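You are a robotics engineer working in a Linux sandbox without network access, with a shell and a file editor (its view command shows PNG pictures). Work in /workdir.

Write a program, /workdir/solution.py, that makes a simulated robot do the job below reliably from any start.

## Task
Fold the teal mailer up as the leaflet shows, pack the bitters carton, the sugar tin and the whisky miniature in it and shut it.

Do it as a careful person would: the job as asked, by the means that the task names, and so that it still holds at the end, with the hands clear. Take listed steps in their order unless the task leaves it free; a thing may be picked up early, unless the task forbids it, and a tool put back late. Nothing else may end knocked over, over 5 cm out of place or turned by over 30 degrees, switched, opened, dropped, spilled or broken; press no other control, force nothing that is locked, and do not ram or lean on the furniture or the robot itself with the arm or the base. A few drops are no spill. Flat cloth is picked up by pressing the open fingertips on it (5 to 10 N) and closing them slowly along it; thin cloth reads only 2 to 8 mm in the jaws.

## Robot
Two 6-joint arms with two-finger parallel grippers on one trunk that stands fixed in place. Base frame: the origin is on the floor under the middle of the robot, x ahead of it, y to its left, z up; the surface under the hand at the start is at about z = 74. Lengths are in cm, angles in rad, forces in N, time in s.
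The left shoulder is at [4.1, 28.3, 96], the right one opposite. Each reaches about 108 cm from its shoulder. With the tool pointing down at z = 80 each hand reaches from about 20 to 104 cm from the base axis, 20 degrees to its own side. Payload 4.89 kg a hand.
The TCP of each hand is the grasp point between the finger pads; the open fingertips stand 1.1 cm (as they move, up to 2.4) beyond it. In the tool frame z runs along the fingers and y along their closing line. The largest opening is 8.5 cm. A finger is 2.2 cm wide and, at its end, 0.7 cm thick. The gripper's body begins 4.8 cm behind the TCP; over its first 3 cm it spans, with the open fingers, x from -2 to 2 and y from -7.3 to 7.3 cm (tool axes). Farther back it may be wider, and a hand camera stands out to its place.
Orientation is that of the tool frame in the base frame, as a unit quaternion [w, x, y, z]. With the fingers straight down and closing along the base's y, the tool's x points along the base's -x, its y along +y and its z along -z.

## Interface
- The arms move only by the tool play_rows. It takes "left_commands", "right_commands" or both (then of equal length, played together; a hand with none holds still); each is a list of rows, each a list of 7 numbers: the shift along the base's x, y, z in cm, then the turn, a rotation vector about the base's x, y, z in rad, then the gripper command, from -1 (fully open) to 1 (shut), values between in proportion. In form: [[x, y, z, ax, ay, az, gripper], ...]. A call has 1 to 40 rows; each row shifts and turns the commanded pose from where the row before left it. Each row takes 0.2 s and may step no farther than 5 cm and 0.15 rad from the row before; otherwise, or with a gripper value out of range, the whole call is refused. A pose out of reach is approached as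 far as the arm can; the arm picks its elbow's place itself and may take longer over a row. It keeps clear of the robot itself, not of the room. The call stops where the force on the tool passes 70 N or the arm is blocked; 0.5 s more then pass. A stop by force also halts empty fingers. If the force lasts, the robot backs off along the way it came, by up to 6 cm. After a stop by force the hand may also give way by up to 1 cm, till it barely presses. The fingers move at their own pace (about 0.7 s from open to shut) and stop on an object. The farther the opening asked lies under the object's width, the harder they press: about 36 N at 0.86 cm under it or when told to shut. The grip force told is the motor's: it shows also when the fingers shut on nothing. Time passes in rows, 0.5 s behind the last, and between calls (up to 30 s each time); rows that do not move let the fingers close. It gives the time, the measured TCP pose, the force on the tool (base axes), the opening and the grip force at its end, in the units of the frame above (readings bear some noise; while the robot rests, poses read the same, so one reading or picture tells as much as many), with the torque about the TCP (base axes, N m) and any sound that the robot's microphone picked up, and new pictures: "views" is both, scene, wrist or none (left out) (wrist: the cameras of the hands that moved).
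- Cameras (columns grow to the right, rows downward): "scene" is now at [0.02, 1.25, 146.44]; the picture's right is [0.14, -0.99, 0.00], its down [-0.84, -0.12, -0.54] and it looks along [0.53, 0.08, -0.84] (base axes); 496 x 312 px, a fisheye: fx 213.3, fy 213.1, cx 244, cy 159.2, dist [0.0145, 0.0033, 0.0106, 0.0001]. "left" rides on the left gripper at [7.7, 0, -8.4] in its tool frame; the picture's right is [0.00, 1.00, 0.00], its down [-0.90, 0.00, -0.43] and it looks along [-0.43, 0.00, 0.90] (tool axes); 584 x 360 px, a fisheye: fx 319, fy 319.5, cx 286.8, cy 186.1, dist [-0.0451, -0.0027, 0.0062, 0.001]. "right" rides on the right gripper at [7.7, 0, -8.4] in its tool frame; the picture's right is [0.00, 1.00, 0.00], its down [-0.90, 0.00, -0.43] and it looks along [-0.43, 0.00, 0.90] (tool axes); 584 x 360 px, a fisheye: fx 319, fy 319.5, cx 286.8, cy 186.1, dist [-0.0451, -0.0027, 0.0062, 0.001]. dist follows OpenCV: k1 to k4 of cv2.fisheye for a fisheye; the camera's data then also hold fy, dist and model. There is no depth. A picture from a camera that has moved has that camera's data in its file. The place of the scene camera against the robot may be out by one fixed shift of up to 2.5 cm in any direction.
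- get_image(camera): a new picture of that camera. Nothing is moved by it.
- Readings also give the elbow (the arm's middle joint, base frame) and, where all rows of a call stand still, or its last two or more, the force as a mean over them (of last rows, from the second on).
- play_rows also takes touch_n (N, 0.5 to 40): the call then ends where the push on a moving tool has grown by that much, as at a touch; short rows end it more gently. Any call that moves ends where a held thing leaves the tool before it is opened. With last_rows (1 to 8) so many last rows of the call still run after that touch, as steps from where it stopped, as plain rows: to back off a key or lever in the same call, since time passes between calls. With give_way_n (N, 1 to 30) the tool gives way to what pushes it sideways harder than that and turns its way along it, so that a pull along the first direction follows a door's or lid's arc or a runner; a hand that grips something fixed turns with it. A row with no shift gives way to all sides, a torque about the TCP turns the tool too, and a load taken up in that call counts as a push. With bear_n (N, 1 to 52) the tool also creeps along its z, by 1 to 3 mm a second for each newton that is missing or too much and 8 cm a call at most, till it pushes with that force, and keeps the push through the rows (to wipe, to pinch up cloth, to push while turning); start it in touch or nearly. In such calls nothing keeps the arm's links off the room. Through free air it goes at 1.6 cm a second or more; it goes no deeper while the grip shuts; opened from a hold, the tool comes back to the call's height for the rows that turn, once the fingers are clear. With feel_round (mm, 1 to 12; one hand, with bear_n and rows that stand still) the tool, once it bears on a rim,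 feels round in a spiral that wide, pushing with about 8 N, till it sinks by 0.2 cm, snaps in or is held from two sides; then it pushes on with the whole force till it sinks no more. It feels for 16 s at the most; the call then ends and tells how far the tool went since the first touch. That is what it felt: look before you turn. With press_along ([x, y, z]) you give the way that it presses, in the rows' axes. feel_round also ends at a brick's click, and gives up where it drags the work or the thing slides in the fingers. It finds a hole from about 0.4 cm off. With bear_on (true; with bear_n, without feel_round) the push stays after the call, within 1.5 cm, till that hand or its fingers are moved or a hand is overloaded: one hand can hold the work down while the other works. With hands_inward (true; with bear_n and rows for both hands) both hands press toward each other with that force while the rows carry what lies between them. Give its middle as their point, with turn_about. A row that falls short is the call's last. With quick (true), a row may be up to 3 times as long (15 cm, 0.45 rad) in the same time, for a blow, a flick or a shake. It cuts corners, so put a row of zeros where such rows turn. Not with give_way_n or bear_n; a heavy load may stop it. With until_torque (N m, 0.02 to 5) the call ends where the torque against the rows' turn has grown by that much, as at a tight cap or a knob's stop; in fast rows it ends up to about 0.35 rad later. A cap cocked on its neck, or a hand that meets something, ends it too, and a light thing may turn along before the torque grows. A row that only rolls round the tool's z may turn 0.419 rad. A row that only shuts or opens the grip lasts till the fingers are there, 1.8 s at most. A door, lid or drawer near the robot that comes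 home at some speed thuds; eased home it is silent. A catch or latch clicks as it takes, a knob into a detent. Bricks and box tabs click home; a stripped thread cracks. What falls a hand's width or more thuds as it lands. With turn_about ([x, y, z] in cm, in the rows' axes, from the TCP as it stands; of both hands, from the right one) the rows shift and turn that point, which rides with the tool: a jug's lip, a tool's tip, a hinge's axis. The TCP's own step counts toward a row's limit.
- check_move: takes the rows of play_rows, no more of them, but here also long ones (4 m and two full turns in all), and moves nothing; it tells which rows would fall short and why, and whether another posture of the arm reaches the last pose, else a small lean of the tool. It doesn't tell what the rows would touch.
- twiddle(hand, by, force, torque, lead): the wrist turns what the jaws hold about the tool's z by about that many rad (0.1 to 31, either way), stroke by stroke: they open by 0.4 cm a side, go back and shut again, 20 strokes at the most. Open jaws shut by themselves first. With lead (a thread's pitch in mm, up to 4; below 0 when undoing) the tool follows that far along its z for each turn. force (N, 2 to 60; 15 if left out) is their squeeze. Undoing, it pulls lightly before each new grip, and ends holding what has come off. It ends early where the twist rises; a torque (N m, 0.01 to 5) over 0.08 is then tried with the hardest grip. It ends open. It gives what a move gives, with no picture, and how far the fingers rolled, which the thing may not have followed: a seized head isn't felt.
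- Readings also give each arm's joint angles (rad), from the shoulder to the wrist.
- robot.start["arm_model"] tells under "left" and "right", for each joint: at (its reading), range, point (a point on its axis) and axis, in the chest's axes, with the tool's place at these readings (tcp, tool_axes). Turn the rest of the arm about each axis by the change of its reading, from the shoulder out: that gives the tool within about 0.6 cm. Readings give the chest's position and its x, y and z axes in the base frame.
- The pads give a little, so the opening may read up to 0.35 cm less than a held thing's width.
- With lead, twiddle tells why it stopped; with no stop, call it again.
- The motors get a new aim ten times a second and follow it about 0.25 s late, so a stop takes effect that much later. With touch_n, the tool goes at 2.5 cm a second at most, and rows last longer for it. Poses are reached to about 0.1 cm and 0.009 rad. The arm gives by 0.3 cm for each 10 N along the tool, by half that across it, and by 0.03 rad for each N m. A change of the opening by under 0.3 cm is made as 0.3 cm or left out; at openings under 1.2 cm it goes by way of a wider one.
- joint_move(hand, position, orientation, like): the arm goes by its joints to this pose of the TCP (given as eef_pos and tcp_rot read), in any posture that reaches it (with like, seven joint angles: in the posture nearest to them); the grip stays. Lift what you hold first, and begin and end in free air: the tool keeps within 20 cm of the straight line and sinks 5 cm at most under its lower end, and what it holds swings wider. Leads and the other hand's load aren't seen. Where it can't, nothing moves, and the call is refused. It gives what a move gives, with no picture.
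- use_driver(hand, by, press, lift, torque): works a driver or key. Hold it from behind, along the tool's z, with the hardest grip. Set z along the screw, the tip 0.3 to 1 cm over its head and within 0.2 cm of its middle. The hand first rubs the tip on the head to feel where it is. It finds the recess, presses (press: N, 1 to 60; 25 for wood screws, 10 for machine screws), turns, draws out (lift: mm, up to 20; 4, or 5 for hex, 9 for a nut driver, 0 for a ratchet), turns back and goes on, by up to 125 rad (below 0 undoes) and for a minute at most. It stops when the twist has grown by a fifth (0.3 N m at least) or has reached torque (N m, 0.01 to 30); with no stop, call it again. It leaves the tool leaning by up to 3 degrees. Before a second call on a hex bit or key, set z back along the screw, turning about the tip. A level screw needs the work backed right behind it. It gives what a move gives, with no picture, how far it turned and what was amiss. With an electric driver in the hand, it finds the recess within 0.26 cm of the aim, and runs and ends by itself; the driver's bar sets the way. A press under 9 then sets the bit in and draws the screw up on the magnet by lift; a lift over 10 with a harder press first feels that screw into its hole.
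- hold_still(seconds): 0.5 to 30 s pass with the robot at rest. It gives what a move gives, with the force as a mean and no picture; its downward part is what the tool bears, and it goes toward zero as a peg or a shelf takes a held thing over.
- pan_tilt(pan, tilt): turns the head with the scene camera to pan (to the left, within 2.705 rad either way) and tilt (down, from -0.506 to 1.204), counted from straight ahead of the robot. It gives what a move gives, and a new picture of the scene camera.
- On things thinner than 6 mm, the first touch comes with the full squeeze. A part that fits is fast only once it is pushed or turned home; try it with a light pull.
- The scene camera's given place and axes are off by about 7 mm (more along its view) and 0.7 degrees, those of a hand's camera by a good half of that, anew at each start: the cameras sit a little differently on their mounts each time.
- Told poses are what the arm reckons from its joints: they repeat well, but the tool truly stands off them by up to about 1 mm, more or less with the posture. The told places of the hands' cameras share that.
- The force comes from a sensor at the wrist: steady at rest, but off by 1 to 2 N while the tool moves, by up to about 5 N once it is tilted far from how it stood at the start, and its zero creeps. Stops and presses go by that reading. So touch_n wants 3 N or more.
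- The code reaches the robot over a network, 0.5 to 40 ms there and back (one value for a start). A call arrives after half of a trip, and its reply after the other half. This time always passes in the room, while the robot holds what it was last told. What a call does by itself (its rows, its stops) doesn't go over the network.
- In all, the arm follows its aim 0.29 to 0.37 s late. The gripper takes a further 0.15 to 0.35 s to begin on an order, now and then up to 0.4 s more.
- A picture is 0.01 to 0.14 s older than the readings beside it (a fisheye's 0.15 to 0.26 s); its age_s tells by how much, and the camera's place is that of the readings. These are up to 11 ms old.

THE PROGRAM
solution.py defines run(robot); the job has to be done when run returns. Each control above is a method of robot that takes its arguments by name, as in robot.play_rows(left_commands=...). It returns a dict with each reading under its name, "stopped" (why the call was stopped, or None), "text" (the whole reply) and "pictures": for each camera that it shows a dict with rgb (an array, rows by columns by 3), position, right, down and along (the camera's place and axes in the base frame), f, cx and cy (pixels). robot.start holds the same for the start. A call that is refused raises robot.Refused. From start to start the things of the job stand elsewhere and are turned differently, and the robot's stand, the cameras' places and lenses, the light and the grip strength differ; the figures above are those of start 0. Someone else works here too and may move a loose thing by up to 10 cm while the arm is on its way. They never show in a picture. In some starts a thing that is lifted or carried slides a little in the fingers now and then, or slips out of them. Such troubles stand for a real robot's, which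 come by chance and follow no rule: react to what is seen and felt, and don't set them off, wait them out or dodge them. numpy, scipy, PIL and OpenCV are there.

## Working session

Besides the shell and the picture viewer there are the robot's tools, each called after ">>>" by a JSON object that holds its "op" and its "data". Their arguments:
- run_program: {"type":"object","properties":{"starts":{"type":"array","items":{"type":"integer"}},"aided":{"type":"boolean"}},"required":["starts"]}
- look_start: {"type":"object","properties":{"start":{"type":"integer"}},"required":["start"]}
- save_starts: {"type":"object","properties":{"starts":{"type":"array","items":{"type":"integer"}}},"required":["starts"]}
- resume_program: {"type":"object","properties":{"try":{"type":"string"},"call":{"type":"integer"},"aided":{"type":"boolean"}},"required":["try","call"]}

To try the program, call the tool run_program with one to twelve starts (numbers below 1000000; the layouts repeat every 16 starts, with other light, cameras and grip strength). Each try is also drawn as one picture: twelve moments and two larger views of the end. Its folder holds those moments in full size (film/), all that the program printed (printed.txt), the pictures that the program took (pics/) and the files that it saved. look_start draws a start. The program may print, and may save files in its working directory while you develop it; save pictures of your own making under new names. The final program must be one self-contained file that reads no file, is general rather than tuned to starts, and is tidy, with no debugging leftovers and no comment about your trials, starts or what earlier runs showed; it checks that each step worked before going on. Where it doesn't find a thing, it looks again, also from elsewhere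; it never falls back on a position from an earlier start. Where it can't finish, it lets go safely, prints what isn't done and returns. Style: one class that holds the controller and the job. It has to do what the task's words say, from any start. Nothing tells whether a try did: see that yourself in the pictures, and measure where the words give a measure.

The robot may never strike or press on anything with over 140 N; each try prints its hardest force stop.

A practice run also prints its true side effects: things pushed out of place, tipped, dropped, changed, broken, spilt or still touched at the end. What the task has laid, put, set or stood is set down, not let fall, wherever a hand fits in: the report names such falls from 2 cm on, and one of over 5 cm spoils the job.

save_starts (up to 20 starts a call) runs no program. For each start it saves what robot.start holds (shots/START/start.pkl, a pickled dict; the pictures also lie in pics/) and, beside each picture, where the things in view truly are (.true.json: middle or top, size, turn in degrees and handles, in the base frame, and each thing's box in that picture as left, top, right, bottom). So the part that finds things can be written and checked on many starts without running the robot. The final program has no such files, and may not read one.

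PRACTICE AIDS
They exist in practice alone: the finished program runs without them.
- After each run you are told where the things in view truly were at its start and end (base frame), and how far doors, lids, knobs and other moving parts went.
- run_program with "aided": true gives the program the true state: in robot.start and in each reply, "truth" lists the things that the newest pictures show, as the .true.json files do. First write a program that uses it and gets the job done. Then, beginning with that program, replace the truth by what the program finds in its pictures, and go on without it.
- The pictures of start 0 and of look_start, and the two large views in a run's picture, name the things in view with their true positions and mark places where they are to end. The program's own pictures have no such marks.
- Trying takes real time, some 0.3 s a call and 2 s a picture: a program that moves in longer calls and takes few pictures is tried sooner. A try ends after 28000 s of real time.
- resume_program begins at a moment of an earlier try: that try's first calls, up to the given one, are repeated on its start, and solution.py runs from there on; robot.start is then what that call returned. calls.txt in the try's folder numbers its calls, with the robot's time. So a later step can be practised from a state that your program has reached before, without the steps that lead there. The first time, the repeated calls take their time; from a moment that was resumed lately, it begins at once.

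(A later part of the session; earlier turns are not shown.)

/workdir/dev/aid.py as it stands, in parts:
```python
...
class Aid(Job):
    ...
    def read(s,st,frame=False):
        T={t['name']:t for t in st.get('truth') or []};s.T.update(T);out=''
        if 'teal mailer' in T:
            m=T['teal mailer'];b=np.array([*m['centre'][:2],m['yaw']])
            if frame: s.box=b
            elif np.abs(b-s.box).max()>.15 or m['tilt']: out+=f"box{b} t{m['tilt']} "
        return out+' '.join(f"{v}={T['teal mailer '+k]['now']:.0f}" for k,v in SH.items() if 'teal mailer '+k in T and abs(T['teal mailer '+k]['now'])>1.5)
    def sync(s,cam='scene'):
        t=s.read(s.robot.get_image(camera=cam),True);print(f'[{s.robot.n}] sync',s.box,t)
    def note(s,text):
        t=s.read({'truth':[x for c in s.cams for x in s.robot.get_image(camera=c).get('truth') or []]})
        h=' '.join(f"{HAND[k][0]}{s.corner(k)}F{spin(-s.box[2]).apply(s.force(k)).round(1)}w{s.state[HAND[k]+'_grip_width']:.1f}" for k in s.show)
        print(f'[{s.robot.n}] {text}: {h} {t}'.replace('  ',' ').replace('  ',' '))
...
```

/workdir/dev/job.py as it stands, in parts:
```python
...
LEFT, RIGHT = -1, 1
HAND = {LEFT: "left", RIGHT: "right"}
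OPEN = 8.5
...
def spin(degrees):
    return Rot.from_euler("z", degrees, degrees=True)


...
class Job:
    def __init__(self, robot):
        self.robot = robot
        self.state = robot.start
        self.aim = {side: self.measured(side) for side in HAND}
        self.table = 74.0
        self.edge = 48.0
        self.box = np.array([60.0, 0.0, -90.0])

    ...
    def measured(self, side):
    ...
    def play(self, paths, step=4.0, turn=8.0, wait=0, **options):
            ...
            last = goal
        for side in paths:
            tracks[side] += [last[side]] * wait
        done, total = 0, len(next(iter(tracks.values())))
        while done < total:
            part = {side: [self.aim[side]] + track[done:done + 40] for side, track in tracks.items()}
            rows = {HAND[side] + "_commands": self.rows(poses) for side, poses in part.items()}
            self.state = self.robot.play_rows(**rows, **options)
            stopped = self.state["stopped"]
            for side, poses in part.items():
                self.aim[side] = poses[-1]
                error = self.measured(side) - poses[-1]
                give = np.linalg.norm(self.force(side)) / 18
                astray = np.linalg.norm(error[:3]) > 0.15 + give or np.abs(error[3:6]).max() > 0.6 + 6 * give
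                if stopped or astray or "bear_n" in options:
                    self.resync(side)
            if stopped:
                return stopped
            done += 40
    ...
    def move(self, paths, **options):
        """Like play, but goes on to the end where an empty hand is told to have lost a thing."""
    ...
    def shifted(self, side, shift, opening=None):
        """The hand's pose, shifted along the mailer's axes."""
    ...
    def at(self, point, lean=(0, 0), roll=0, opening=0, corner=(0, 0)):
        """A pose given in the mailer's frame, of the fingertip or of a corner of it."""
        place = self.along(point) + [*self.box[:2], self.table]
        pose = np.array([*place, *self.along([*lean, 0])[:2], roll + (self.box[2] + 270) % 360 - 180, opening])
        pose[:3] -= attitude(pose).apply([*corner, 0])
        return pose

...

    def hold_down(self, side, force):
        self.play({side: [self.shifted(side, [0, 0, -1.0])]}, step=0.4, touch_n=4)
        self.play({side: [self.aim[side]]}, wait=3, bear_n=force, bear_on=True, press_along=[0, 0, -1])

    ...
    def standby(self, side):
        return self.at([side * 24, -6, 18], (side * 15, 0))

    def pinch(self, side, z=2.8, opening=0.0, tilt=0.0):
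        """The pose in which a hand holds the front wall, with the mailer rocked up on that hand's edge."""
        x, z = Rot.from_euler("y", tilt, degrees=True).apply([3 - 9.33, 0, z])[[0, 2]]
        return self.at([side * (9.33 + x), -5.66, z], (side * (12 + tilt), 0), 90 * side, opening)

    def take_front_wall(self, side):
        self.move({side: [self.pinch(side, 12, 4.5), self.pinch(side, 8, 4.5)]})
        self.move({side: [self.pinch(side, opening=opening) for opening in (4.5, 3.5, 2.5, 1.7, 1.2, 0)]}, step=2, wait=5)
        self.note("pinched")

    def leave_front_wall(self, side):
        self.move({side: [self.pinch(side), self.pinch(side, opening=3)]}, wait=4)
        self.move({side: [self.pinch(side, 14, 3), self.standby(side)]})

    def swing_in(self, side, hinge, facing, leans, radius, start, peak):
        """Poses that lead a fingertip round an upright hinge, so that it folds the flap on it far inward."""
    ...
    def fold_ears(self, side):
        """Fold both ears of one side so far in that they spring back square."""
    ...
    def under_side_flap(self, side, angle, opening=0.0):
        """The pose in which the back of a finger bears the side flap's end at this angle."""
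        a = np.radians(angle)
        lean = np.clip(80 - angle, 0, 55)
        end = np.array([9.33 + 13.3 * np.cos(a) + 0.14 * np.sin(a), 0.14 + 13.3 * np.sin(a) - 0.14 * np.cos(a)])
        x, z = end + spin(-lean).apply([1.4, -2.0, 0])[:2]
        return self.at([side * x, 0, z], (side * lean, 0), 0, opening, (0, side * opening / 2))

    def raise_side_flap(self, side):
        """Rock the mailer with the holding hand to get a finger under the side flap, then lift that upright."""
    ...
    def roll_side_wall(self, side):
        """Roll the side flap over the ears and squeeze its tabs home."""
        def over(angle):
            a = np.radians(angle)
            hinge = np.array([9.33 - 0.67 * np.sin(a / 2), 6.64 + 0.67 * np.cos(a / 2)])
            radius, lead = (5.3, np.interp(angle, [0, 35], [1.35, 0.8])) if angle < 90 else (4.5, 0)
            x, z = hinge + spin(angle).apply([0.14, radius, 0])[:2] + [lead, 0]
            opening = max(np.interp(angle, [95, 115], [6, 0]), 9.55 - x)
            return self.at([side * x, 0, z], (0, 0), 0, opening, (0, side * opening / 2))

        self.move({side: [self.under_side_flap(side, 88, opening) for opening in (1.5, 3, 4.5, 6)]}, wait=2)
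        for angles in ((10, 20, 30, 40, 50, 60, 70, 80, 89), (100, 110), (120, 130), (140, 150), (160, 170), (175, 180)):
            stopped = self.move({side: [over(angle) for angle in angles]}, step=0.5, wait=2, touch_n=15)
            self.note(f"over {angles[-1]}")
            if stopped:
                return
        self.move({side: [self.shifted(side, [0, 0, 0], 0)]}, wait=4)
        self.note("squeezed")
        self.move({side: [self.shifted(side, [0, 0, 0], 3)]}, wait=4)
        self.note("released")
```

>>> {"op": "resume_program", "data": {"try": "030_start0", "call": 122, "aided": true}}

```text
start 0: the program ran to its end; ended at 222 s after 22 calls; force stops 0; side effects: wj gift front is still touched; wj gift lid is still touched; picture: runs/031_start0/film.png
truly, at the start (base frame, cm): teal mailer middle [60.6, 5.2, 74.1], turned -81.0 degrees; bitters carton middle [70.7, -33.0, 74.9], turned -9.0 degrees; teal mailer inside top [61.0, 5.3, 74.3], turned -81.0 degrees; sugar tin middle [56.6, -27.0, 74.9], turned -95.0 degrees; whisky miniature middle [75.1, 43.9, 75.0], turned 24.0 degrees; teal mailer left inner wall middle [57.7, 24.7, 74.1], turned to 0.0 degrees (shut 90.0, open 0.0); teal mailer left wall top middle [58.2, 21.2, 74.1], turned to 0.0 degrees (shut 90.0, open 0.0); teal mailer left front ear middle [50.2, 15.3, 74.1], turned to -0.0 degrees (shut 90.0, open 0.0); teal mailer left outer wall middle [58.8, 17.7, 74.1], turned to -0.0 degrees (shut 90.0, open 0.0); teal mailer left back ear middle [67.6, 17.9, 74.1], turned to 0.0 degrees (shut 90.0, open 0.0); teal mailer front wall middle [51.9, 3.9, 74.1], turned to 0.0 degrees (shut 90.0, open 0.0); teal mailer right inner wall middle [63.6, -14.3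, 74.1], turned to 0.0 degrees (shut 90.0, open 0.0); teal mailer right front ear middle [53.7, -7.5, 74.1], turned to -0.0 degrees (shut 90.0, open 0.0); teal mailer right wall top middle [63.0, -10.8, 74.1], turned to 0.0 degrees (shut 90.0, open 0.0); teal mailer back wall middle [69.4, 6.5, 74.1], turned to -0.0 degrees (shut 90.0, open 0.0); teal mailer right outer wall middle [62.5, -7.2, 74.1], turned to -0.0 degrees (shut 90.0, open 0.0)
truly, at the end (base frame, cm): teal mailer middle [56.1, 3.0, 74.2], turned -90.0 degrees; teal mailer inside top [56.5, 3.0, 74.3], turned -90.0 degrees; sugar tin middle [56.6, -27.0, 74.9], turned -95.0 degrees; whisky miniature middle [75.1, 43.9, 75.0], turned 24.0 degrees; teal mailer front wall middle [50.4, 3.1, 77.4], turned to 89.4 degrees (shut 90.0, open 0.0); teal mailer left wall top middle [56.1, 12.1, 80.7], turned to 88.6 degrees (shut 90.0, open 0.0); teal mailer left back ear middle [59.6, 12.1, 77.5], turned to 89.5 degrees (shut 90.0, open 0.0); teal mailer left lid wing middle [64.9, 13.6, 85.5], turned to -0.6 degrees (shut 90.0, open 0.0); teal mailer left inner wall middle [56.1, 11.7, 77.5], turned to 90.8 degrees (shut 90.0, open 0.0); teal mailer left outer wall middle [56.1, 12.4, 77.5], turned to 89.5 degrees (shut 90.0, open 0.0); teal mailer right front ear middle [50.0, -8.4, 77.3], turned to -8.8 degrees (shut 90.0, open 0.0); teal mailer left front ear middle [52.9, 12.1, 77.3], turned to 89.5 degrees (shut 90.0, open 0.0); teal mailer lid middle [64.9, 3.0, 85.5], turned to -19.3 degrees (shut 90.0, open 0.0); teal mailer back wall middle [62.1, 3.0, 77.4], turned to 83.7 degrees (shut 90.0, open 0.0); teal mailer right outer wall middle [56.0, -9.6, 74.2], turned to 0.4 degrees (shut 90.0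, open 0.0); teal mailer right back ear middle [62.5, -8.4, 77.2], turned to -9.4 degrees (shut 90.0, open 0.0)
truly, parts that move: teal mailer left inner wall turns from 90 (shut) to 0 (open) degrees: 0 at the start, 0 to 109.4 on the way, 90.8 at the end; teal mailer left wall top turns from 90 (shut) to 0 (open) degrees: 0 at the start, 0 to 89.7 on the way, 88.6 at the end; teal mailer left front ear turns from 90 (shut) to 0 (open) degrees: -0 at the start, -0 to 89.7 on the way, 89.5 at the end; teal mailer left outer wall turns from 90 (shut) to 0 (open) degrees: -0 at the start, -0 to 90.1 on the way, 89.5 at the end; teal mailer left back ear turns from 90 (shut) to 0 (open) degrees: 0 at the start, 0 to 89.5 on the way, 89.5 at the end; teal mailer front wall turns from 90 (shut) to 0 (open) degrees: 0 at the start, 0 to 90 on the way, 89.4 at the end; teal mailer right inner wall turns from 90 (shut) to 0 (open) degrees: 0 at the start, 0 to 0 on the way, 0 at the end; teal mailer right front ear turns from 90 (shut) to 0 (open) degrees: -0 at the start, -8.8 to -0 on the way, -8.8 at the end
[2] out: l[-10.43 -0.12 1.95]F[ 9.4 -1.9 -0.5]w3.1 box[ 56. 3.3 -89. ] t0 F=90 B=84 LO=90 LT=77 LI=103 LFe=90 RFe=-9 RBe=-9
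[4] z 1.4: l[-10.43 -0.01 1.78]F[ 9. -1.7 4. ]w3.1 box[ 56. 3.3 -90. ] t0 F=90 B=84 LO=90 LT=78 LI=102 LFe=90 RFe=-9 RBe=-9
[6] z 1.0: l[-10.46 0.06 1.4 ]F[ 7.9 -0.7 4.1]w3.1 box[ 56. 3.3 -89. ] t0 F=90 B=84 LO=90 LT=79 LI=101 LFe=90 RFe=-9 RBe=-9
[8] z 0.6: l[-10.46 0.05 1.02]F[ 8. -0.1 4.4]w3.1 box[ 56. 3.3 -89. ] t0 F=90 B=84 LO=90 LT=80 LI=100 LFe=90 RFe=-9 RBe=-9
   ! 9 heard: click, click
  TXT ['heard: click, click']
[10] off: l[-9.46 0.01 0.75]F[0.6 0. 0.2]w3.0 F=90 B=88 LO=90 LT=80 LI=99 LFe=90 RFe=-9 RBe=-9
[14] pressed: l[-9.02 0.05 6.8 ]F[-0.1 -1.8 6.9]w0.0 F=90 B=88 LO=90 LT=80 LI=99 LFe=90 RFe=-9 RBe=-9
[16] pressed: l[-9.01 0.05 6.77]F[ 0.5 -3.8 16.2]w0.0 F=90 B=88 LO=90 LT=81 LI=98 LFe=90 RFe=-9 RBe=-9
[18] pressed: l[-8.9 0.05 6.64]F[ 0.8 -6.1 25.4]w0.0 F=90 B=88 LO=90 LT=90 LI=91 LFe=90 RFe=-9 RBe=-9
[20] off: l[-9.02 0.06 8.59]F[ 0.1 -0. -0.4]w0.0 F=90 B=88 LO=90 LT=89 LI=91 LFe=90 RFe=-9 RBe=-9
```

```bash
cd /workdir
cat > solution.py <<'E'
import sys; sys.path.insert(0,'/workdir/dev')
from aid import *
def run(robot):
    j=Aid(robot); j.box=np.array([56.0,3.0,-90]); j.aim[RIGHT]=j.measured(RIGHT); j.aim[RIGHT][6]=0
    j.show=(LEFT,); side=LEFT
    j.move({LEFT:[j.shifted(LEFT,[0,0,6]),j.at([-9,0,9],(0,0),0,0)]},wait=4)
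    j.move({LEFT:[j.at([-9,0,7.1],(0,0),0,0)]},step=1)
    for z in (6.3,6.0,5.7,5.4,5.1):
        j.move({LEFT:[j.at([-9,0,z],(0,0),0,0)]},step=.15,wait=3);j.note('pressed')
    j.move({LEFT:[j.shifted(LEFT,[0,0,4])]});j.note('off')
    print(list(j.state))
E
```

```text
(no output)
```

>>> {"op": "resume_program", "data": {"try": "028_start0", "call": 105, "aided": true}}

```text
start 0: the program ran to its end; ended at 196 s after 14 calls; force stops 0; side effects: wj gift front is still touched; picture: runs/032_start0/film.png
truly, at the start (base frame, cm): teal mailer middle [60.6, 5.2, 74.1], turned -81.0 degrees; bitters carton middle [70.7, -33.0, 74.9], turned -9.0 degrees; teal mailer inside top [61.0, 5.3, 74.3], turned -81.0 degrees; sugar tin middle [56.6, -27.0, 74.9], turned -95.0 degrees; whisky miniature middle [75.1, 43.9, 75.0], turned 24.0 degrees; teal mailer left inner wall middle [57.7, 24.7, 74.1], turned to 0.0 degrees (shut 90.0, open 0.0); teal mailer left wall top middle [58.2, 21.2, 74.1], turned to 0.0 degrees (shut 90.0, open 0.0); teal mailer left front ear middle [50.2, 15.3, 74.1], turned to -0.0 degrees (shut 90.0, open 0.0); teal mailer left outer wall middle [58.8, 17.7, 74.1], turned to -0.0 degrees (shut 90.0, open 0.0); teal mailer left back ear middle [67.6, 17.9, 74.1], turned to 0.0 degrees (shut 90.0, open 0.0); teal mailer front wall middle [51.9, 3.9, 74.1], turned to 0.0 degrees (shut 90.0, open 0.0); teal mailer right inner wall middle [63.6, -14.3, 74.1], turned to 0.0 degrees (shut 90.0, open 0.0); teal mailer right front ear middle [53.7, -7.5, 74.1], turned to -0.0 degrees (shut 90.0, open 0.0); teal mailer right wall top middle [63.0, -10.8, 74.1], turned to 0.0 degrees (shut 90.0, open 0.0); teal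 mailer back wall middle [69.4, 6.5, 74.1], turned to -0.0 degrees (shut 90.0, open 0.0); teal mailer right outer wall middle [62.5, -7.2, 74.1], turned to -0.0 degrees (shut 90.0, open 0.0)
truly, at the end (base frame, cm): teal mailer middle [55.9, 3.0, 74.2], turned -90.0 degrees; bitters carton middle [70.7, -33.0, 74.9], turned -9.0 degrees; teal mailer inside top [56.3, 3.0, 74.3], turned -90.0 degrees; sugar tin middle [56.6, -27.0, 74.9], turned -95.0 degrees; whisky miniature middle [75.1, 43.9, 75.0], turned 24.0 degrees; teal mailer front wall middle [50.3, 3.0, 77.4], turned to 90.0 degrees (shut 90.0, open 0.0); teal mailer left wall top middle [56.0, 12.0, 80.8], turned to 69.6 degrees (shut 90.0, open 0.0); teal mailer left inner wall middle [56.0, 11.6, 77.7], turned to 108.7 degrees (shut 90.0, open 0.0); teal mailer right front ear middle [49.9, -8.5, 77.3], turned to -8.8 degrees (shut 90.0, open 0.0); teal mailer left outer wall middle [56.0, 12.3, 77.4], turned to 89.8 degrees (shut 90.0, open 0.0); teal mailer left front ear middle [52.8, 12.0, 77.3], turned to 89.5 degrees (shut 90.0, open 0.0); teal mailer lid middle [62.7, 3.0, 86.1], turned to 0.5 degrees (shut 90.0, open 0.0); teal mailer right outer wall middle [55.9, -9.6, 74.2], turned to 0.5 degrees (shut 90.0, open 0.0); teal mailer back wall middle [61.9, 3.0, 77.4], turned to 84.5 degrees (shut 90.0, open 0.0); teal mailer right back ear middle [62.3, -8.5, 77.2], turned to -9.4 degrees (shut 90.0, open 0.0); teal mailer right wall top middle [55.9, -13.2, 74.2], turned to 1.1 degrees (shut 90.0, open 0.0)
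truly, parts that move: teal mailer left inner wall turns from 90 (shut) to 0 (open) degrees: 0 at the start, 0 to 109.2 on the way, 108.7 at the end; teal mailer left wall top turns from 90 (shut) to 0 (open) degrees: 0 at the start, 0 to 70.3 on the way, 69.6 at the end; teal mailer left front ear turns from 90 (shut) to 0 (open) degrees: -0 at the start, -0 to 89.5 on the way, 89.5 at the end; teal mailer left outer wall turns from 90 (shut) to 0 (open) degrees: -0 at the start, -0 to 89.9 on the way, 89.8 at the end; teal mailer left back ear turns from 90 (shut) to 0 (open) degrees: 0 at the start, 0 to 0 on the way, 0 at the end; teal mailer front wall turns from 90 (shut) to 0 (open) degrees: 0 at the start, 0 to 90 on the way, 90 at the end; teal mailer right inner wall turns from 90 (shut) to 0 (open) degrees: 0 at the start, 0 to 0 on the way, 0 at the end; teal mailer right front ear turns from 90 (shut) to 0 (open) degrees: -0 at the start, -8.8 to -0 on the way, -8.8 at the end
[4] pressed: l[-8.99 -0.04 6.87]F[ 0.3 -2.8 13.8]w0.0 F=90 B=84 LO=90 LT=70 LI=109 LFe=90 RFe=-9 RBe=-9
[6] pressed: l[-8.97 -0.03 6.86]F[-2.3 -4.6 19.2]w0.0 F=90 B=84 LO=90 LT=70 LI=109 LFe=90 RFe=-9 RBe=-9
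[8] pressed: l[-8.98 -0.03 6.85]F[-1.1 -5.9 26.1]w0.0 F=90 B=84 LO=90 LT=70 LI=108 LFe=90 RFe=-9 RBe=-9
[10] pressed: l[-8.97 -0.02 6.84]F[-2. -7.6 33.4]w0.0 F=90 B=84 LO=90 LT=70 LI=108 LFe=90 RFe=-9 RBe=-9
[12] pressed: l[-8.97 -0.01 6.84]F[-3. -9.3 40.4]w0.0 F=90 B=84 LO=90 LT=70 LI=108 LFe=90 RFe=-9 RBe=-9
[14] off: l[-9.07 -0.01 9.07]F[ 0.3 0.1 -0.2]w0.0 F=90 B=84 LO=90 LT=70 LI=109 LFe=90 RFe=-9 RBe=-9
['stopped', 'text', 'time_s', 'left_eef_pos', 'left_tcp_rot', 'left_contact_force', 'left_torque', 'left_grip_width', 'left_finger_force', 'left_joint angles', 'left_elbow', 'right_eef_pos', 'right_tcp_rot', 'right_contact_force', 'right_torque', 'right_grip_width', 'right_finger_force', 'right_joint angles', 'right_elbow', "left joints allow a turn about the tool's z of", 'chest position', 'chest axes', 'head pan, tilt', 'truth', 'pictures']
```

```bash
cd /workdir
python3 - <<'E'
s=open('dev/job.py').read()
a=s.index("        self.move({side: [self.under_side_flap(side, 88, opening)")
s=s[:a]+'''        self.move({side: [self.under_side_flap(side, 88, opening) for opening in (1.5, 3, 4.5, 6)]}, wait=2)
        self.move({side: [over(angle) for angle in (*range(10, 90, 10), 89)]}, step=0.7)
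        self.move({side: [over(angle) for angle in range(100, 160, 10)]}, step=0.4, wait=2, touch_n=15)
        self.note("over")
        self.move({side: [self.at([side * x, 0, 2.9], opening=opening) for x, opening in ((8.3, 2.5), (8.7, 1.7), (9.0, 1.3))]}, step=0.15)
        self.grip(side, 0)
        self.note("squeezed")
        self.grip(side, 3)

    def lock_side_wall(self, side):
        """Push the inner wall's foot over its slots and press the tabs in; tells whether they clicked."""
        def straddle(x, z):
            return self.at([side * x, -0.5, z], (-side * 6, 0), 0, 3, (0, side * 1.5))

        def top(z):
            return self.at([side * 9, 0, z])

        self.clicks = 0
        self.move({side: [straddle(7.7, 3), straddle(7.7, 1.7)]}, step=1)
        self.move({side: [straddle(9.25, 1.7), straddle(9.25, 0.6)]}, step=0.2, wait=4)
        self.note("foot")
        self.move({side: [straddle(7.7, 0.9), straddle(7.7, 8.5), top(8.5)]}, step=2)
        self.grip(side, 0)
        self.note("up")
        self.move({side: [top(7.1), top(6.7), top(6.3), top(5.9), top(5.5)]}, step=1, wait=4)
        self.note("pressed")
        self.move({side: [top(10)]})
        return self.clicks > 0
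'''
s=s.replace('''    def hold_down(self''','''    def grip(self, side, opening):
        """Move the fingers alone and wait till they are there."""
        self.state = self.robot.play_rows(**{HAND[side] + "_commands": [[0, 0, 0, 0, 0, 0, 1 - 2 * opening / OPEN]]})
        self.aim[side] = self.shifted(side, [0, 0, 0], opening)
        return self.state[HAND[side] + "_grip_width"]

    def hold_down(self''')
s=s.replace('''            stopped = self.state["stopped"]
''','''            stopped = self.state["stopped"]
            self.clicks += sum(line.count("click") for line in self.state["text"].splitlines() if line.startswith("heard"))
''').replace("        self.table = 74.0\n","        self.clicks = 0\n        self.table = 74.0\n")
s=s.replace('''        self.move({side: [self.pinch(side), self.pinch(side, opening=3)]}, wait=4)
''','''        self.move({side: [self.pinch(side)]})
        self.grip(side, 3)
''')
open('dev/job.py','w').write(s)
E
cat > solution.py <<'E'
import sys; sys.path.insert(0,'/workdir/dev')
from aid import *
def run(robot):
    j=Aid(robot); j.box=np.array([56.0,3.0,-90]); j.aim[RIGHT]=j.measured(RIGHT); j.aim[RIGHT][6]=0
    j.show=(LEFT,)
    print(j.lock_side_wall(LEFT))
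    j.move({LEFT:[j.standby(LEFT)]})
    j.leave_front_wall(RIGHT)
    j.sync(); j.box[2]=-90
    j.take_front_wall(LEFT)
    j.move({LEFT:[j.pinch(LEFT,2.5)]})
    j.show=(RIGHT,)
    j.fold_ears(RIGHT)
    j.raise_side_flap(RIGHT)
    j.roll_side_wall(RIGHT)
    print(j.lock_side_wall(RIGHT))
    j.move({RIGHT:[j.standby(RIGHT)]})
    j.leave_front_wall(LEFT)
    j.sync()
E
```

```text
(no output)
```

>>> {"op": "resume_program", "data": {"try": "028_start0", "call": 105, "aided": true}}

```text
start 0: the program ran to its end; ended at 289 s after 60 calls; force stops 0; side effects: none; picture: runs/033_start0/film.png
truly, at the start (base frame, cm): teal mailer middle [60.6, 5.2, 74.1], turned -81.0 degrees; bitters carton middle [70.7, -33.0, 74.9], turned -9.0 degrees; teal mailer inside top [61.0, 5.3, 74.3], turned -81.0 degrees; sugar tin middle [56.6, -27.0, 74.9], turned -95.0 degrees; whisky miniature middle [75.1, 43.9, 75.0], turned 24.0 degrees; teal mailer left inner wall middle [57.7, 24.7, 74.1], turned to 0.0 degrees (shut 90.0, open 0.0); teal mailer left wall top middle [58.2, 21.2, 74.1], turned to 0.0 degrees (shut 90.0, open 0.0); teal mailer left front ear middle [50.2, 15.3, 74.1], turned to -0.0 degrees (shut 90.0, open 0.0); teal mailer left outer wall middle [58.8, 17.7, 74.1], turned to -0.0 degrees (shut 90.0, open 0.0); teal mailer left back ear middle [67.6, 17.9, 74.1], turned to 0.0 degrees (shut 90.0, open 0.0); teal mailer front wall middle [51.9, 3.9, 74.1], turned to 0.0 degrees (shut 90.0, open 0.0); teal mailer right inner wall middle [63.6, -14.3, 74.1], turned to 0.0 degrees (shut 90.0, open 0.0); teal mailer right front ear middle [53.7, -7.5, 74.1], turned to -0.0 degrees (shut 90.0, open 0.0); teal mailer right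 wall top middle [63.0, -10.8, 74.1], turned to 0.0 degrees (shut 90.0, open 0.0); teal mailer back wall middle [69.4, 6.5, 74.1], turned to -0.0 degrees (shut 90.0, open 0.0); teal mailer right outer wall middle [62.5, -7.2, 74.1], turned to -0.0 degrees (shut 90.0, open 0.0)
truly, at the end (base frame, cm): teal mailer middle [56.2, 3.1, 74.1], turned -90.0 degrees; bitters carton middle [70.7, -33.0, 74.9], turned -9.0 degrees; teal mailer inside top [56.6, 3.1, 74.3], turned -90.0 degrees; sugar tin middle [56.6, -27.0, 74.9], turned -95.0 degrees; whisky miniature middle [75.1, 43.9, 75.0], turned 24.0 degrees; teal mailer left lid wing middle [61.9, 13.8, 86.2], turned to 1.1 degrees (shut 90.0, open 0.0); teal mailer right lid wing middle [62.0, -7.4, 86.2], turned to 0.0 degrees (shut 90.0, open 0.0); teal mailer right wall top middle [56.2, -5.9, 80.8], turned to 69.5 degrees (shut 90.0, open 0.0); teal mailer left wall top middle [56.1, 12.2, 80.6], turned to 91.4 degrees (shut 90.0, open 0.0); teal mailer left front ear middle [53.0, 12.1, 77.3], turned to 89.5 degrees (shut 90.0, open 0.0); teal mailer right outer wall middle [56.2, -6.2, 77.4], turned to 89.9 degrees (shut 90.0, open 0.0); teal mailer left outer wall middle [56.1, 12.5, 77.4], turned to 89.6 degrees (shut 90.0, open 0.0); teal mailer right inner wall middle [56.2, -5.5, 77.7], turned to 109.1 degrees (shut 90.0, open 0.0); teal mailer left inner wall middle [56.1, 11.8, 77.4], turned to 88.0 degrees (shut 90.0, open 0.0); teal mailer right back ear middle [59.4, -5.9, 77.3], turned to 89.5 degrees (shut 90.0, open 0.0); teal mailer tuck flap middle [62.0, 3.2, 94.5], turned to 0.5 degrees (shut 90.0, open 0.0)
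truly, parts that move: teal mailer left inner wall turns from 90 (shut) to 0 (open) degrees: 0 at the start, 0 to 109.2 on the way, 88 at the end; teal mailer left wall top turns from 90 (shut) to 0 (open) degrees: 0 at the start, 0 to 92.6 on the way, 91.4 at the end; teal mailer left front ear turns from 90 (shut) to 0 (open) degrees: -0 at the start, -0 to 90 on the way, 89.5 at the end; teal mailer left outer wall turns from 90 (shut) to 0 (open) degrees: -0 at the start, -0 to 90.4 on the way, 89.6 at the end; teal mailer left back ear turns from 90 (shut) to 0 (open) degrees: 0 at the start, 0 to 0 on the way, 0 at the end; teal mailer front wall turns from 90 (shut) to 0 (open) degrees: 0 at the start, 0 to 90 on the way, 89.8 at the end; teal mailer right inner wall turns from 90 (shut) to 0 (open) degrees: 0 at the start, 0 to 109.5 on the way, 109.1 at the end; teal mailer right front ear turns from 90 (shut) to 0 (open) degrees: -0 at the start, -8.8 to 153.4 on the way, 89.5 at the end
[3] foot: l[-10.46 -0.4 0.96]F[ 8.6 -1.4 4.5]w3.1 box[ 56. 3.3 -89. ] t0 F=90 B=84 LO=90 LT=77 LI=103 LFe=90 RFe=-9 RBe=-9
[6] up: l[-8.99 0.04 8.52]F[ 0.4 -1. 0.2]w0.0 F=90 B=84 LO=90 LT=78 LI=102 LFe=90 RFe=-9 RBe=-9
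   ! 7 heard: click, click
[8] pressed: l[-8.86 0.04 6.63]F[ 0.1 -9.2 30. ]w0.0 F=90 B=88 LO=90 LT=93 LI=88 LFe=90 RFe=-9 RBe=-9
True
[14] sync [ 56.    3.1 -90. ] LO=90 LT=92 LI=88 LFe=90 RFe=-9 RBe=-9
[17] pinched: l[-2.97 -5.58 2.83]F[-0.1 -1.2 3. ]w0.3 F=90 B=88 LO=90 LT=92 LI=88 LFe=90 RFe=-9 RBe=-9
[21] ear over: r[6.13 2.91 2.86]F[ 2.5 -0.1 0.8]w0.0 box[ 56.2 3.1 -90. ] t0 F=90 B=89 LO=90 LT=92 LI=88 LFe=90 RFe=-9 RBe=150
[26] ear over: r[ 6.09 -2.43 2.95]F[1.7 1.6 0.4]w0.0 box[ 56.2 3.1 -90. ] t0 F=90 B=89 LO=90 LT=92 LI=88 LFe=90 RFe=153 RBe=88
[30] ears: r[19.42 -3.1 5.91]F[2.2 1.2 0.9]w0.0 box[ 56.2 3.1 -90. ] t0 F=90 B=89 LO=90 LT=92 LI=88 LFe=90 RFe=90
[32] rocked: r[26.86 -0.06 3.61]F[2.7 1.1 1. ]w0.0 box[ 56.1 3.3 -90. ] t13 F=90 B=89 LO=90 LT=92 LI=88 LFe=90 RFe=90 RBe=88
[35] borne: r[20.94 -0. 2.57]F[4. 1.4 0.3]w0.0 box[ 56.2 3.1 -90. ] t0 F=90 B=89 LO=90 LT=92 LI=88 RO=14 RT=8 RI=7 LFe=90 RFe=90
[37] raised: r[11.3 -0.04 11.38]F[0.8 0.6 1. ]w0.0 box[ 56.2 3.1 -90. ] t0 F=90 LO=90 LT=91 LI=88 RO=82 RT=6 RI=5 LFe=90 RFe=90 RBe=89
[42] over: r[7.88 0.04 2.99]F[-0.6 -0.5 2.9]w3.2 box[ 56.2 3.1 -90. ] t0 F=90 LO=90 LT=91 LI=88 RO=90 RT=99 RI=48 LFe=90 RFe=90 RBe=90
[45] squeezed: r[ 8.87 -0.04 3.04]F[-4.9 -0.7 4.8]w1.5 box[ 56.2 3. -90. ] t0 F=90 LO=90 LT=91 LI=88 RO=89 RT=76 RI=95 LFe=90 RFe=90 RBe=90
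[49] foot: r[10.37 -0.46 1.05]F[-9.1 -0.5 6.4]w3.1 box[ 56.1 2.8 -90. ] t0 F=90 LO=90 LT=91 LI=88 RO=90 RT=69 RI=110 LFe=90 RFe=90 RBe=90
[52] up: r[8.96 0.03 8.51]F[0.3 0.3 0.9]w0.0 box[ 56.2 3.1 -90. ] t0 F=90 LO=90 LT=91 LI=88 RO=90 RT=69 RI=109 LFe=90 RFe=90 RBe=90
[54] pressed: r[ 8.88 -0. 6.94]F[ 4.2 -7.3 36.6]w0.0 box[ 56.2 3.1 -90. ] t0 F=90 LO=90 LT=91 LI=88 RO=90 RT=70 RI=109 LFe=90 RFe=90 RBe=90
False
[60] sync [ 56.2   3.1 -90. ] LO=90 LT=91 LI=88 RO=90 RT=70 RI=109 LFe=90 RFe=90 RBe=90
```

```bash
cd /workdir
cat > solution.py <<'E'
import sys; sys.path.insert(0,'/workdir/dev')
from aid import *
def run(robot):
    j=Aid(robot); j.box=np.array([56.2,3.1,-90]); j.aim[LEFT][6]=0
    j.show=(RIGHT,); side=RIGHT
    j.grip(side,0); j.note('again')
    j.grip(side,3); j.note('open')
    P=lambda x,z:j.at([side*x,-2.8,z],(-side*6,0),0,3,(0,side*1.5))
    j.move({side:[P(7.7,3),P(7.7,1.4)]},step=1)
    for x in (8.8,9.1,9.4,9.7,10.0):
        j.move({side:[P(x,1.4)]},step=.2,wait=2);j.note(f'x {x}')
    j.move({side:[P(10,.6)]},step=.2,wait=2);j.note('down')
    j.move({side:[P(7.7,.9),P(7.7,8.5),j.at([9,0,8.5])]},step=2);j.grip(side,0);j.note('off')
    j.move({side:[j.at([9,0,z]) for z in (7.1,6.7,6.3,5.9,5.5)]},step=1,wait=4);j.note('pressed')
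    j.move({side:[j.at([9,0,10]),j.standby(RIGHT)]})
    j.leave_front_wall(LEFT)
    j.sync()
E
```

```text
(no output)
```

>>> {"op": "resume_program", "data": {"try": "033_start0", "call": 150, "aided": true}}

```text
start 0: the program ran to its end; ended at 296 s after 27 calls; force stops 0; side effects: none; picture: runs/034_start0/film.png
truly, at the start (base frame, cm): teal mailer middle [60.6, 5.2, 74.1], turned -81.0 degrees; bitters carton middle [70.7, -33.0, 74.9], turned -9.0 degrees; teal mailer inside top [61.0, 5.3, 74.3], turned -81.0 degrees; sugar tin middle [56.6, -27.0, 74.9], turned -95.0 degrees; whisky miniature middle [75.1, 43.9, 75.0], turned 24.0 degrees; teal mailer left inner wall middle [57.7, 24.7, 74.1], turned to 0.0 degrees (shut 90.0, open 0.0); teal mailer left wall top middle [58.2, 21.2, 74.1], turned to 0.0 degrees (shut 90.0, open 0.0); teal mailer left front ear middle [50.2, 15.3, 74.1], turned to -0.0 degrees (shut 90.0, open 0.0); teal mailer left outer wall middle [58.8, 17.7, 74.1], turned to -0.0 degrees (shut 90.0, open 0.0); teal mailer left back ear middle [67.6, 17.9, 74.1], turned to 0.0 degrees (shut 90.0, open 0.0); teal mailer front wall middle [51.9, 3.9, 74.1], turned to 0.0 degrees (shut 90.0, open 0.0); teal mailer right inner wall middle [63.6, -14.3, 74.1], turned to 0.0 degrees (shut 90.0, open 0.0); teal mailer right front ear middle [53.7, -7.5, 74.1], turned to -0.0 degrees (shut 90.0, open 0.0); teal mailer right wall top middle [63.0, -10.8, 74.1], turned to 0.0 degrees (shut 90.0, open 0.0); teal mailer back wall middle [69.4, 6.5, 74.1], turned to -0.0 degrees (shut 90.0, open 0.0); teal mailer right outer wall middle [62.5, -7.2, 74.1], turned to -0.0 degrees (shut 90.0, open 0.0)
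truly, at the end (base frame, cm): teal mailer middle [56.3, 3.2, 74.1], turned -90.0 degrees; bitters carton middle [70.7, -33.0, 74.9], turned -9.0 degrees; teal mailer inside top [56.7, 3.2, 74.3], turned -90.0 degrees; sugar tin middle [56.6, -27.0, 74.9], turned -95.0 degrees; whisky miniature middle [75.1, 43.9, 75.0], turned 24.0 degrees; teal mailer left lid wing middle [61.9, 13.9, 86.2], turned to 1.1 degrees (shut 90.0, open 0.0); teal mailer right lid wing middle [62.1, -7.3, 86.2], turned to 0.0 degrees (shut 90.0, open 0.0); teal mailer left wall top middle [56.2, 12.3, 80.6], turned to 91.3 degrees (shut 90.0, open 0.0); teal mailer right wall top middle [56.3, -5.8, 80.6], turned to 91.9 degrees (shut 90.0, open 0.0); teal mailer left front ear middle [53.1, 12.2, 77.3], turned to 89.5 degrees (shut 90.0, open 0.0); teal mailer right outer wall middle [56.3, -6.1, 77.4], turned to 89.6 degrees (shut 90.0, open 0.0); teal mailer left outer wall middle [56.2, 12.6, 77.4], turned to 89.6 degrees (shut 90.0, open 0.0); teal mailer right inner wall middle [56.3, -5.4, 77.4], turned to 87.5 degrees (shut 90.0, open 0.0); teal mailer left inner wall middle [56.2, 11.9, 77.4], turned to 88.0 degrees (shut 90.0, open 0.0); teal mailer right back ear middle [59.5, -5.8, 77.3], turned to 89.5 degrees (shut 90.0, open 0.0); teal mailer tuck flap middle [62.0, 3.3, 94.5], turned to 0.5 degrees (shut 90.0, open 0.0)
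truly, parts that move: teal mailer left inner wall turns from 90 (shut) to 0 (open) degrees: 0 at the start, 0 to 109.2 on the way, 88 at the end; teal mailer left wall top turns from 90 (shut) to 0 (open) degrees: 0 at the start, 0 to 92.6 on the way, 91.3 at the end; teal mailer left front ear turns from 90 (shut) to 0 (open) degrees: -0 at the start, -0 to 90 on the way, 89.5 at the end; teal mailer left outer wall turns from 90 (shut) to 0 (open) degrees: -0 at the start, -0 to 90.4 on the way, 89.6 at the end; teal mailer left back ear turns from 90 (shut) to 0 (open) degrees: 0 at the start, 0 to 0 on the way, 0 at the end; teal mailer front wall turns from 90 (shut) to 0 (open) degrees: 0 at the start, 0 to 90 on the way, 89.8 at the end; teal mailer right inner wall turns from 90 (shut) to 0 (open) degrees: 0 at the start, 0 to 111 on the way, 87.5 at the end; teal mailer right front ear turns from 90 (shut) to 0 (open) degrees: -0 at the start, -8.8 to 153.4 on the way, 89.5 at the end
[2] again: r[ 9.05 -0.24 3.04]F[-1.5 -0.3 6.8]w0.9 F=90 LO=90 LT=91 LI=88 RO=90 RT=69 RI=111 LFe=90 RFe=90 RBe=90
[4] open: r[ 9.05 -0.24 3.12]F[-0.5 0.5 1.3]w3.0 F=90 LO=90 LT=91 LI=88 RO=90 RT=78 RI=101 LFe=90 RFe=90 RBe=90
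   ! 6 heard: click, click
[7] x 8.8: r[10.25 -2.75 1.41]F[-4.9 -0.2 1.3]w3.1 box[ 56.2 2.9 -90. ] t0 F=90 B=89 LO=90 LT=91 LI=88 RO=90 RT=80 RI=100 LFe=90 RFe=90 RBe=90
[9] x 9.1: r[10.4 -2.8 1.45]F[-8.3 -1.2 1.4]w3.1 box[ 56.2 2.8 -90. ] t0 F=90 B=89 LO=90 LT=91 LI=88 RO=90 RT=80 RI=100 LFe=90 RFe=90 RBe=90
[11] x 9.4: r[10.55 -2.81 1.42]F[-11.7 -1.5 2.6]w3.1 box[ 56.2 2.7 -90. ] t0 F=90 B=89 LO=90 LT=91 LI=88 RO=90 RT=80 RI=100 LFe=90 RFe=90 RBe=90
[13] x 9.7: r[10.7 -2.8 1.49]F[-15.8 -2. 3.1]w3.2 box[ 56.2 2.6 -90. ] t0 F=90 B=89 LO=90 LT=91 LI=88 RO=90 RT=80 RI=100 LFe=90 RFe=90 RBe=90
[15] x 10.0: r[10.88 -2.82 1.55]F[-19.6 -2.4 3.2]w3.3 box[ 56.2 2.4 -90. ] t1 F=90 B=89 LO=90 LT=91 LI=88 RO=90 RT=80 RI=100 LFe=90 RFe=90 RBe=90
[17] down: r[10.91 -2.72 1.12]F[-19.3 -1.8 11.9]w3.3 box[ 56.2 2.4 -90. ] t0 F=90 B=89 LO=90 LT=91 LI=88 RO=90 RT=80 RI=100 LFe=90 RFe=90 RBe=90
[20] off: r[9.11 0.03 8.32]F[0.1 0.1 1.1]w0.0 F=90 LO=90 LT=91 LI=88 RO=90 RT=80 RI=99 LFe=90 RFe=90 RBe=90
[22] pressed: r[8.95 0.05 6.73]F[ 1.7 -7.2 33. ]w0.0 F=90 LO=90 LT=91 LI=88 RO=90 RT=93 RI=87 LFe=90 RFe=90 RBe=90
[27] sync [ 56.3   3.2 -90. ] LO=90 LT=91 LI=88 RO=90 RT=92 RI=88 LFe=90 RFe=90 RBe=90
```

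```bash
cd /workdir
python3 - <<'E'
s=open('dev/job.py').read()
s+='''
    # ---------------------------------------------------------------- the lid
    def fold_wing(self, side):
        path = self.swing_in(side, np.array([side * 8.2, 5.9, 11.3]), -1, ([52, 48, 30, 20], [0, -15, -20, -25]), 3.8, -16, 160)
        start = path[0].copy()
        start[:3] += self.along([side * 6, 0, 1])
        self.move({side: [self.at([side * 22, 2, 15], (side * 45, 0)), start, path[0]]})
        self.move({side: path}, step=1.2)
        self.note("wing over")
        self.robot.hold_still(seconds=6)
        self.move({side: path[:5:-1]}, step=2)
        self.move({side: [self.shifted(side, [side * 7, -2, 3]), self.standby(side)]})
        self.note("wing")

    def hold_wall(self, side):
        def presser(z):
            return self.at([side * 9.75, 0, z], (side * 25, 0), 90 * side, OPEN)

        self.move({side: [presser(14), presser(7.5)]})
        self.hold_down(side, 25)

    def crease_tuck_flap(self):
        def pinch(angle, opening, depth=1.3):
            a = np.radians(angle)
            hinge = np.interp(angle, [0, 30], [6.0, 6.8])
            return self.at([0, hinge - depth * np.sin(a), 17.55 + depth * np.cos(a)], (0, -angle), 90, opening)

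        self.move({RIGHT: [self.at([12, 0, 28], (0, 0), 45, 5), pinch(0, 5, 9), pinch(0, 5)]})
        self.move({RIGHT: [pinch(0, 3), pinch(0, 1.5)]}, step=0.1)
        self.grip(RIGHT, 0)
        self.note("flap pinched")
        self.move({RIGHT: [pinch(angle, 0) for angle in range(10, 80, 10)]}, turn=5, wait=10)
        self.note("flap over")
        self.move({RIGHT: [pinch(angle, 0) for angle in (55, 40)]})
        self.grip(RIGHT, 3)
        self.move({RIGHT: [pinch(40, 3, 8)]})
        self.note("flap free")

    def shut_lid(self):
        """Take lid and tuck flap between the fingertips, swing them down, and let the flap go inside the front wall."""
        def on_lid(lid, along, out=0.14):
            return np.array([5.8, 6.61]) + spin(lid).apply([out, along, 0])[:2]

        def on_flap(lid, flap, along):
            return on_lid(lid, 10.97, 0) + spin(lid + flap).apply([0.14, along, 0])[:2]

        def over(flap):
            along, lead = (5.3, 0.8) if flap < 90 else (4.5, 0)
            y, z = on_flap(-1, flap, along) + [lead, 0]
            opening = max(np.interp(flap, [95, 115], [6, 0]), 6.25 - y)
            return self.at([0, y, z], (0, 0), 90, opening, (0, opening / 2))

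        def swing(lid):
            flap, along, lean = (np.interp(lid, [0, 70], ends) for ends in ([125, 116], [4.5, 2.8], [0, 32]))
            front = on_flap(lid, flap, along)
            opening = (on_lid(lid, 0) - front) @ spin(lid).apply([1, 0, 0])[:2] / np.cos(np.radians(lid - lean))
            return self.at([0, *front], (0, -lean), 90, opening, (0, opening / 2))

        def press(lid, opening):
            return self.at([0, *on_lid(lid, 7.7)], (0, 0), 90, opening, (0, -opening / 2))

        self.move({RIGHT: [self.at([0, 3, 27], (0, -10), 90, 6), self.at([0, 7.5, 25], (0, 0), 90, 6), over(25)]})
        self.move({RIGHT: [over(flap) for flap in (35, 45, 55, 65, 75, 82, 89)]}, step=0.7)
        self.note("flap 89")
        self.move({RIGHT: [over(flap) for flap in (100, 110, 118, 125)]}, step=0.4, wait=3)
        self.note("flap 125")
        for angles in ((10, 20, 30), (40, 50), (56, 62), (66, 70)):
            self.move({RIGHT: [swing(lid) for lid in angles]}, step=0.7, wait=2)
            self.note(f"lid {angles[-1]}")
        self.move({RIGHT: [press(71, opening) for opening in (4, 5, 6, 7)]}, turn=5, wait=2)
        self.note("let go")
        self.move({RIGHT: [press(lid, 7) for lid in (78, 85, 92)]}, step=0.3, wait=2)
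        self.note("shut")
        self.robot.hold_still(seconds=8)
        self.move({RIGHT: [self.shifted(RIGHT, [0, 0, 8])]}, step=1)
        self.note("free")
'''
s=s.replace("def pinch(self, side, z=2.8,","def pinch(self, side, z=3.2,")
open('dev/job.py','w').write(s)
E
cat > solution.py <<'E'
import sys; sys.path.insert(0,'/workdir/dev')
from aid import *
def run(robot):
    j=Aid(robot); j.box=np.array([56.3,3.2,-90])
    for side in (LEFT,RIGHT):
        j.show=(side,)
        j.take_front_wall(-side); j.move({-side:[j.pinch(-side,2.9)]})
        j.fold_wing(side)
        j.leave_front_wall(-side)
    j.hold_wall(LEFT)
    j.show=(LEFT,RIGHT)
    j.crease_tuck_flap()
    j.show=(RIGHT,); j.cams=('scene','right')
    j.shut_lid()
    j.move({LEFT:[j.shifted(LEFT,[-3,0,6]),j.standby(LEFT)]})
    j.sync()
E
```

```text
(no output)
```

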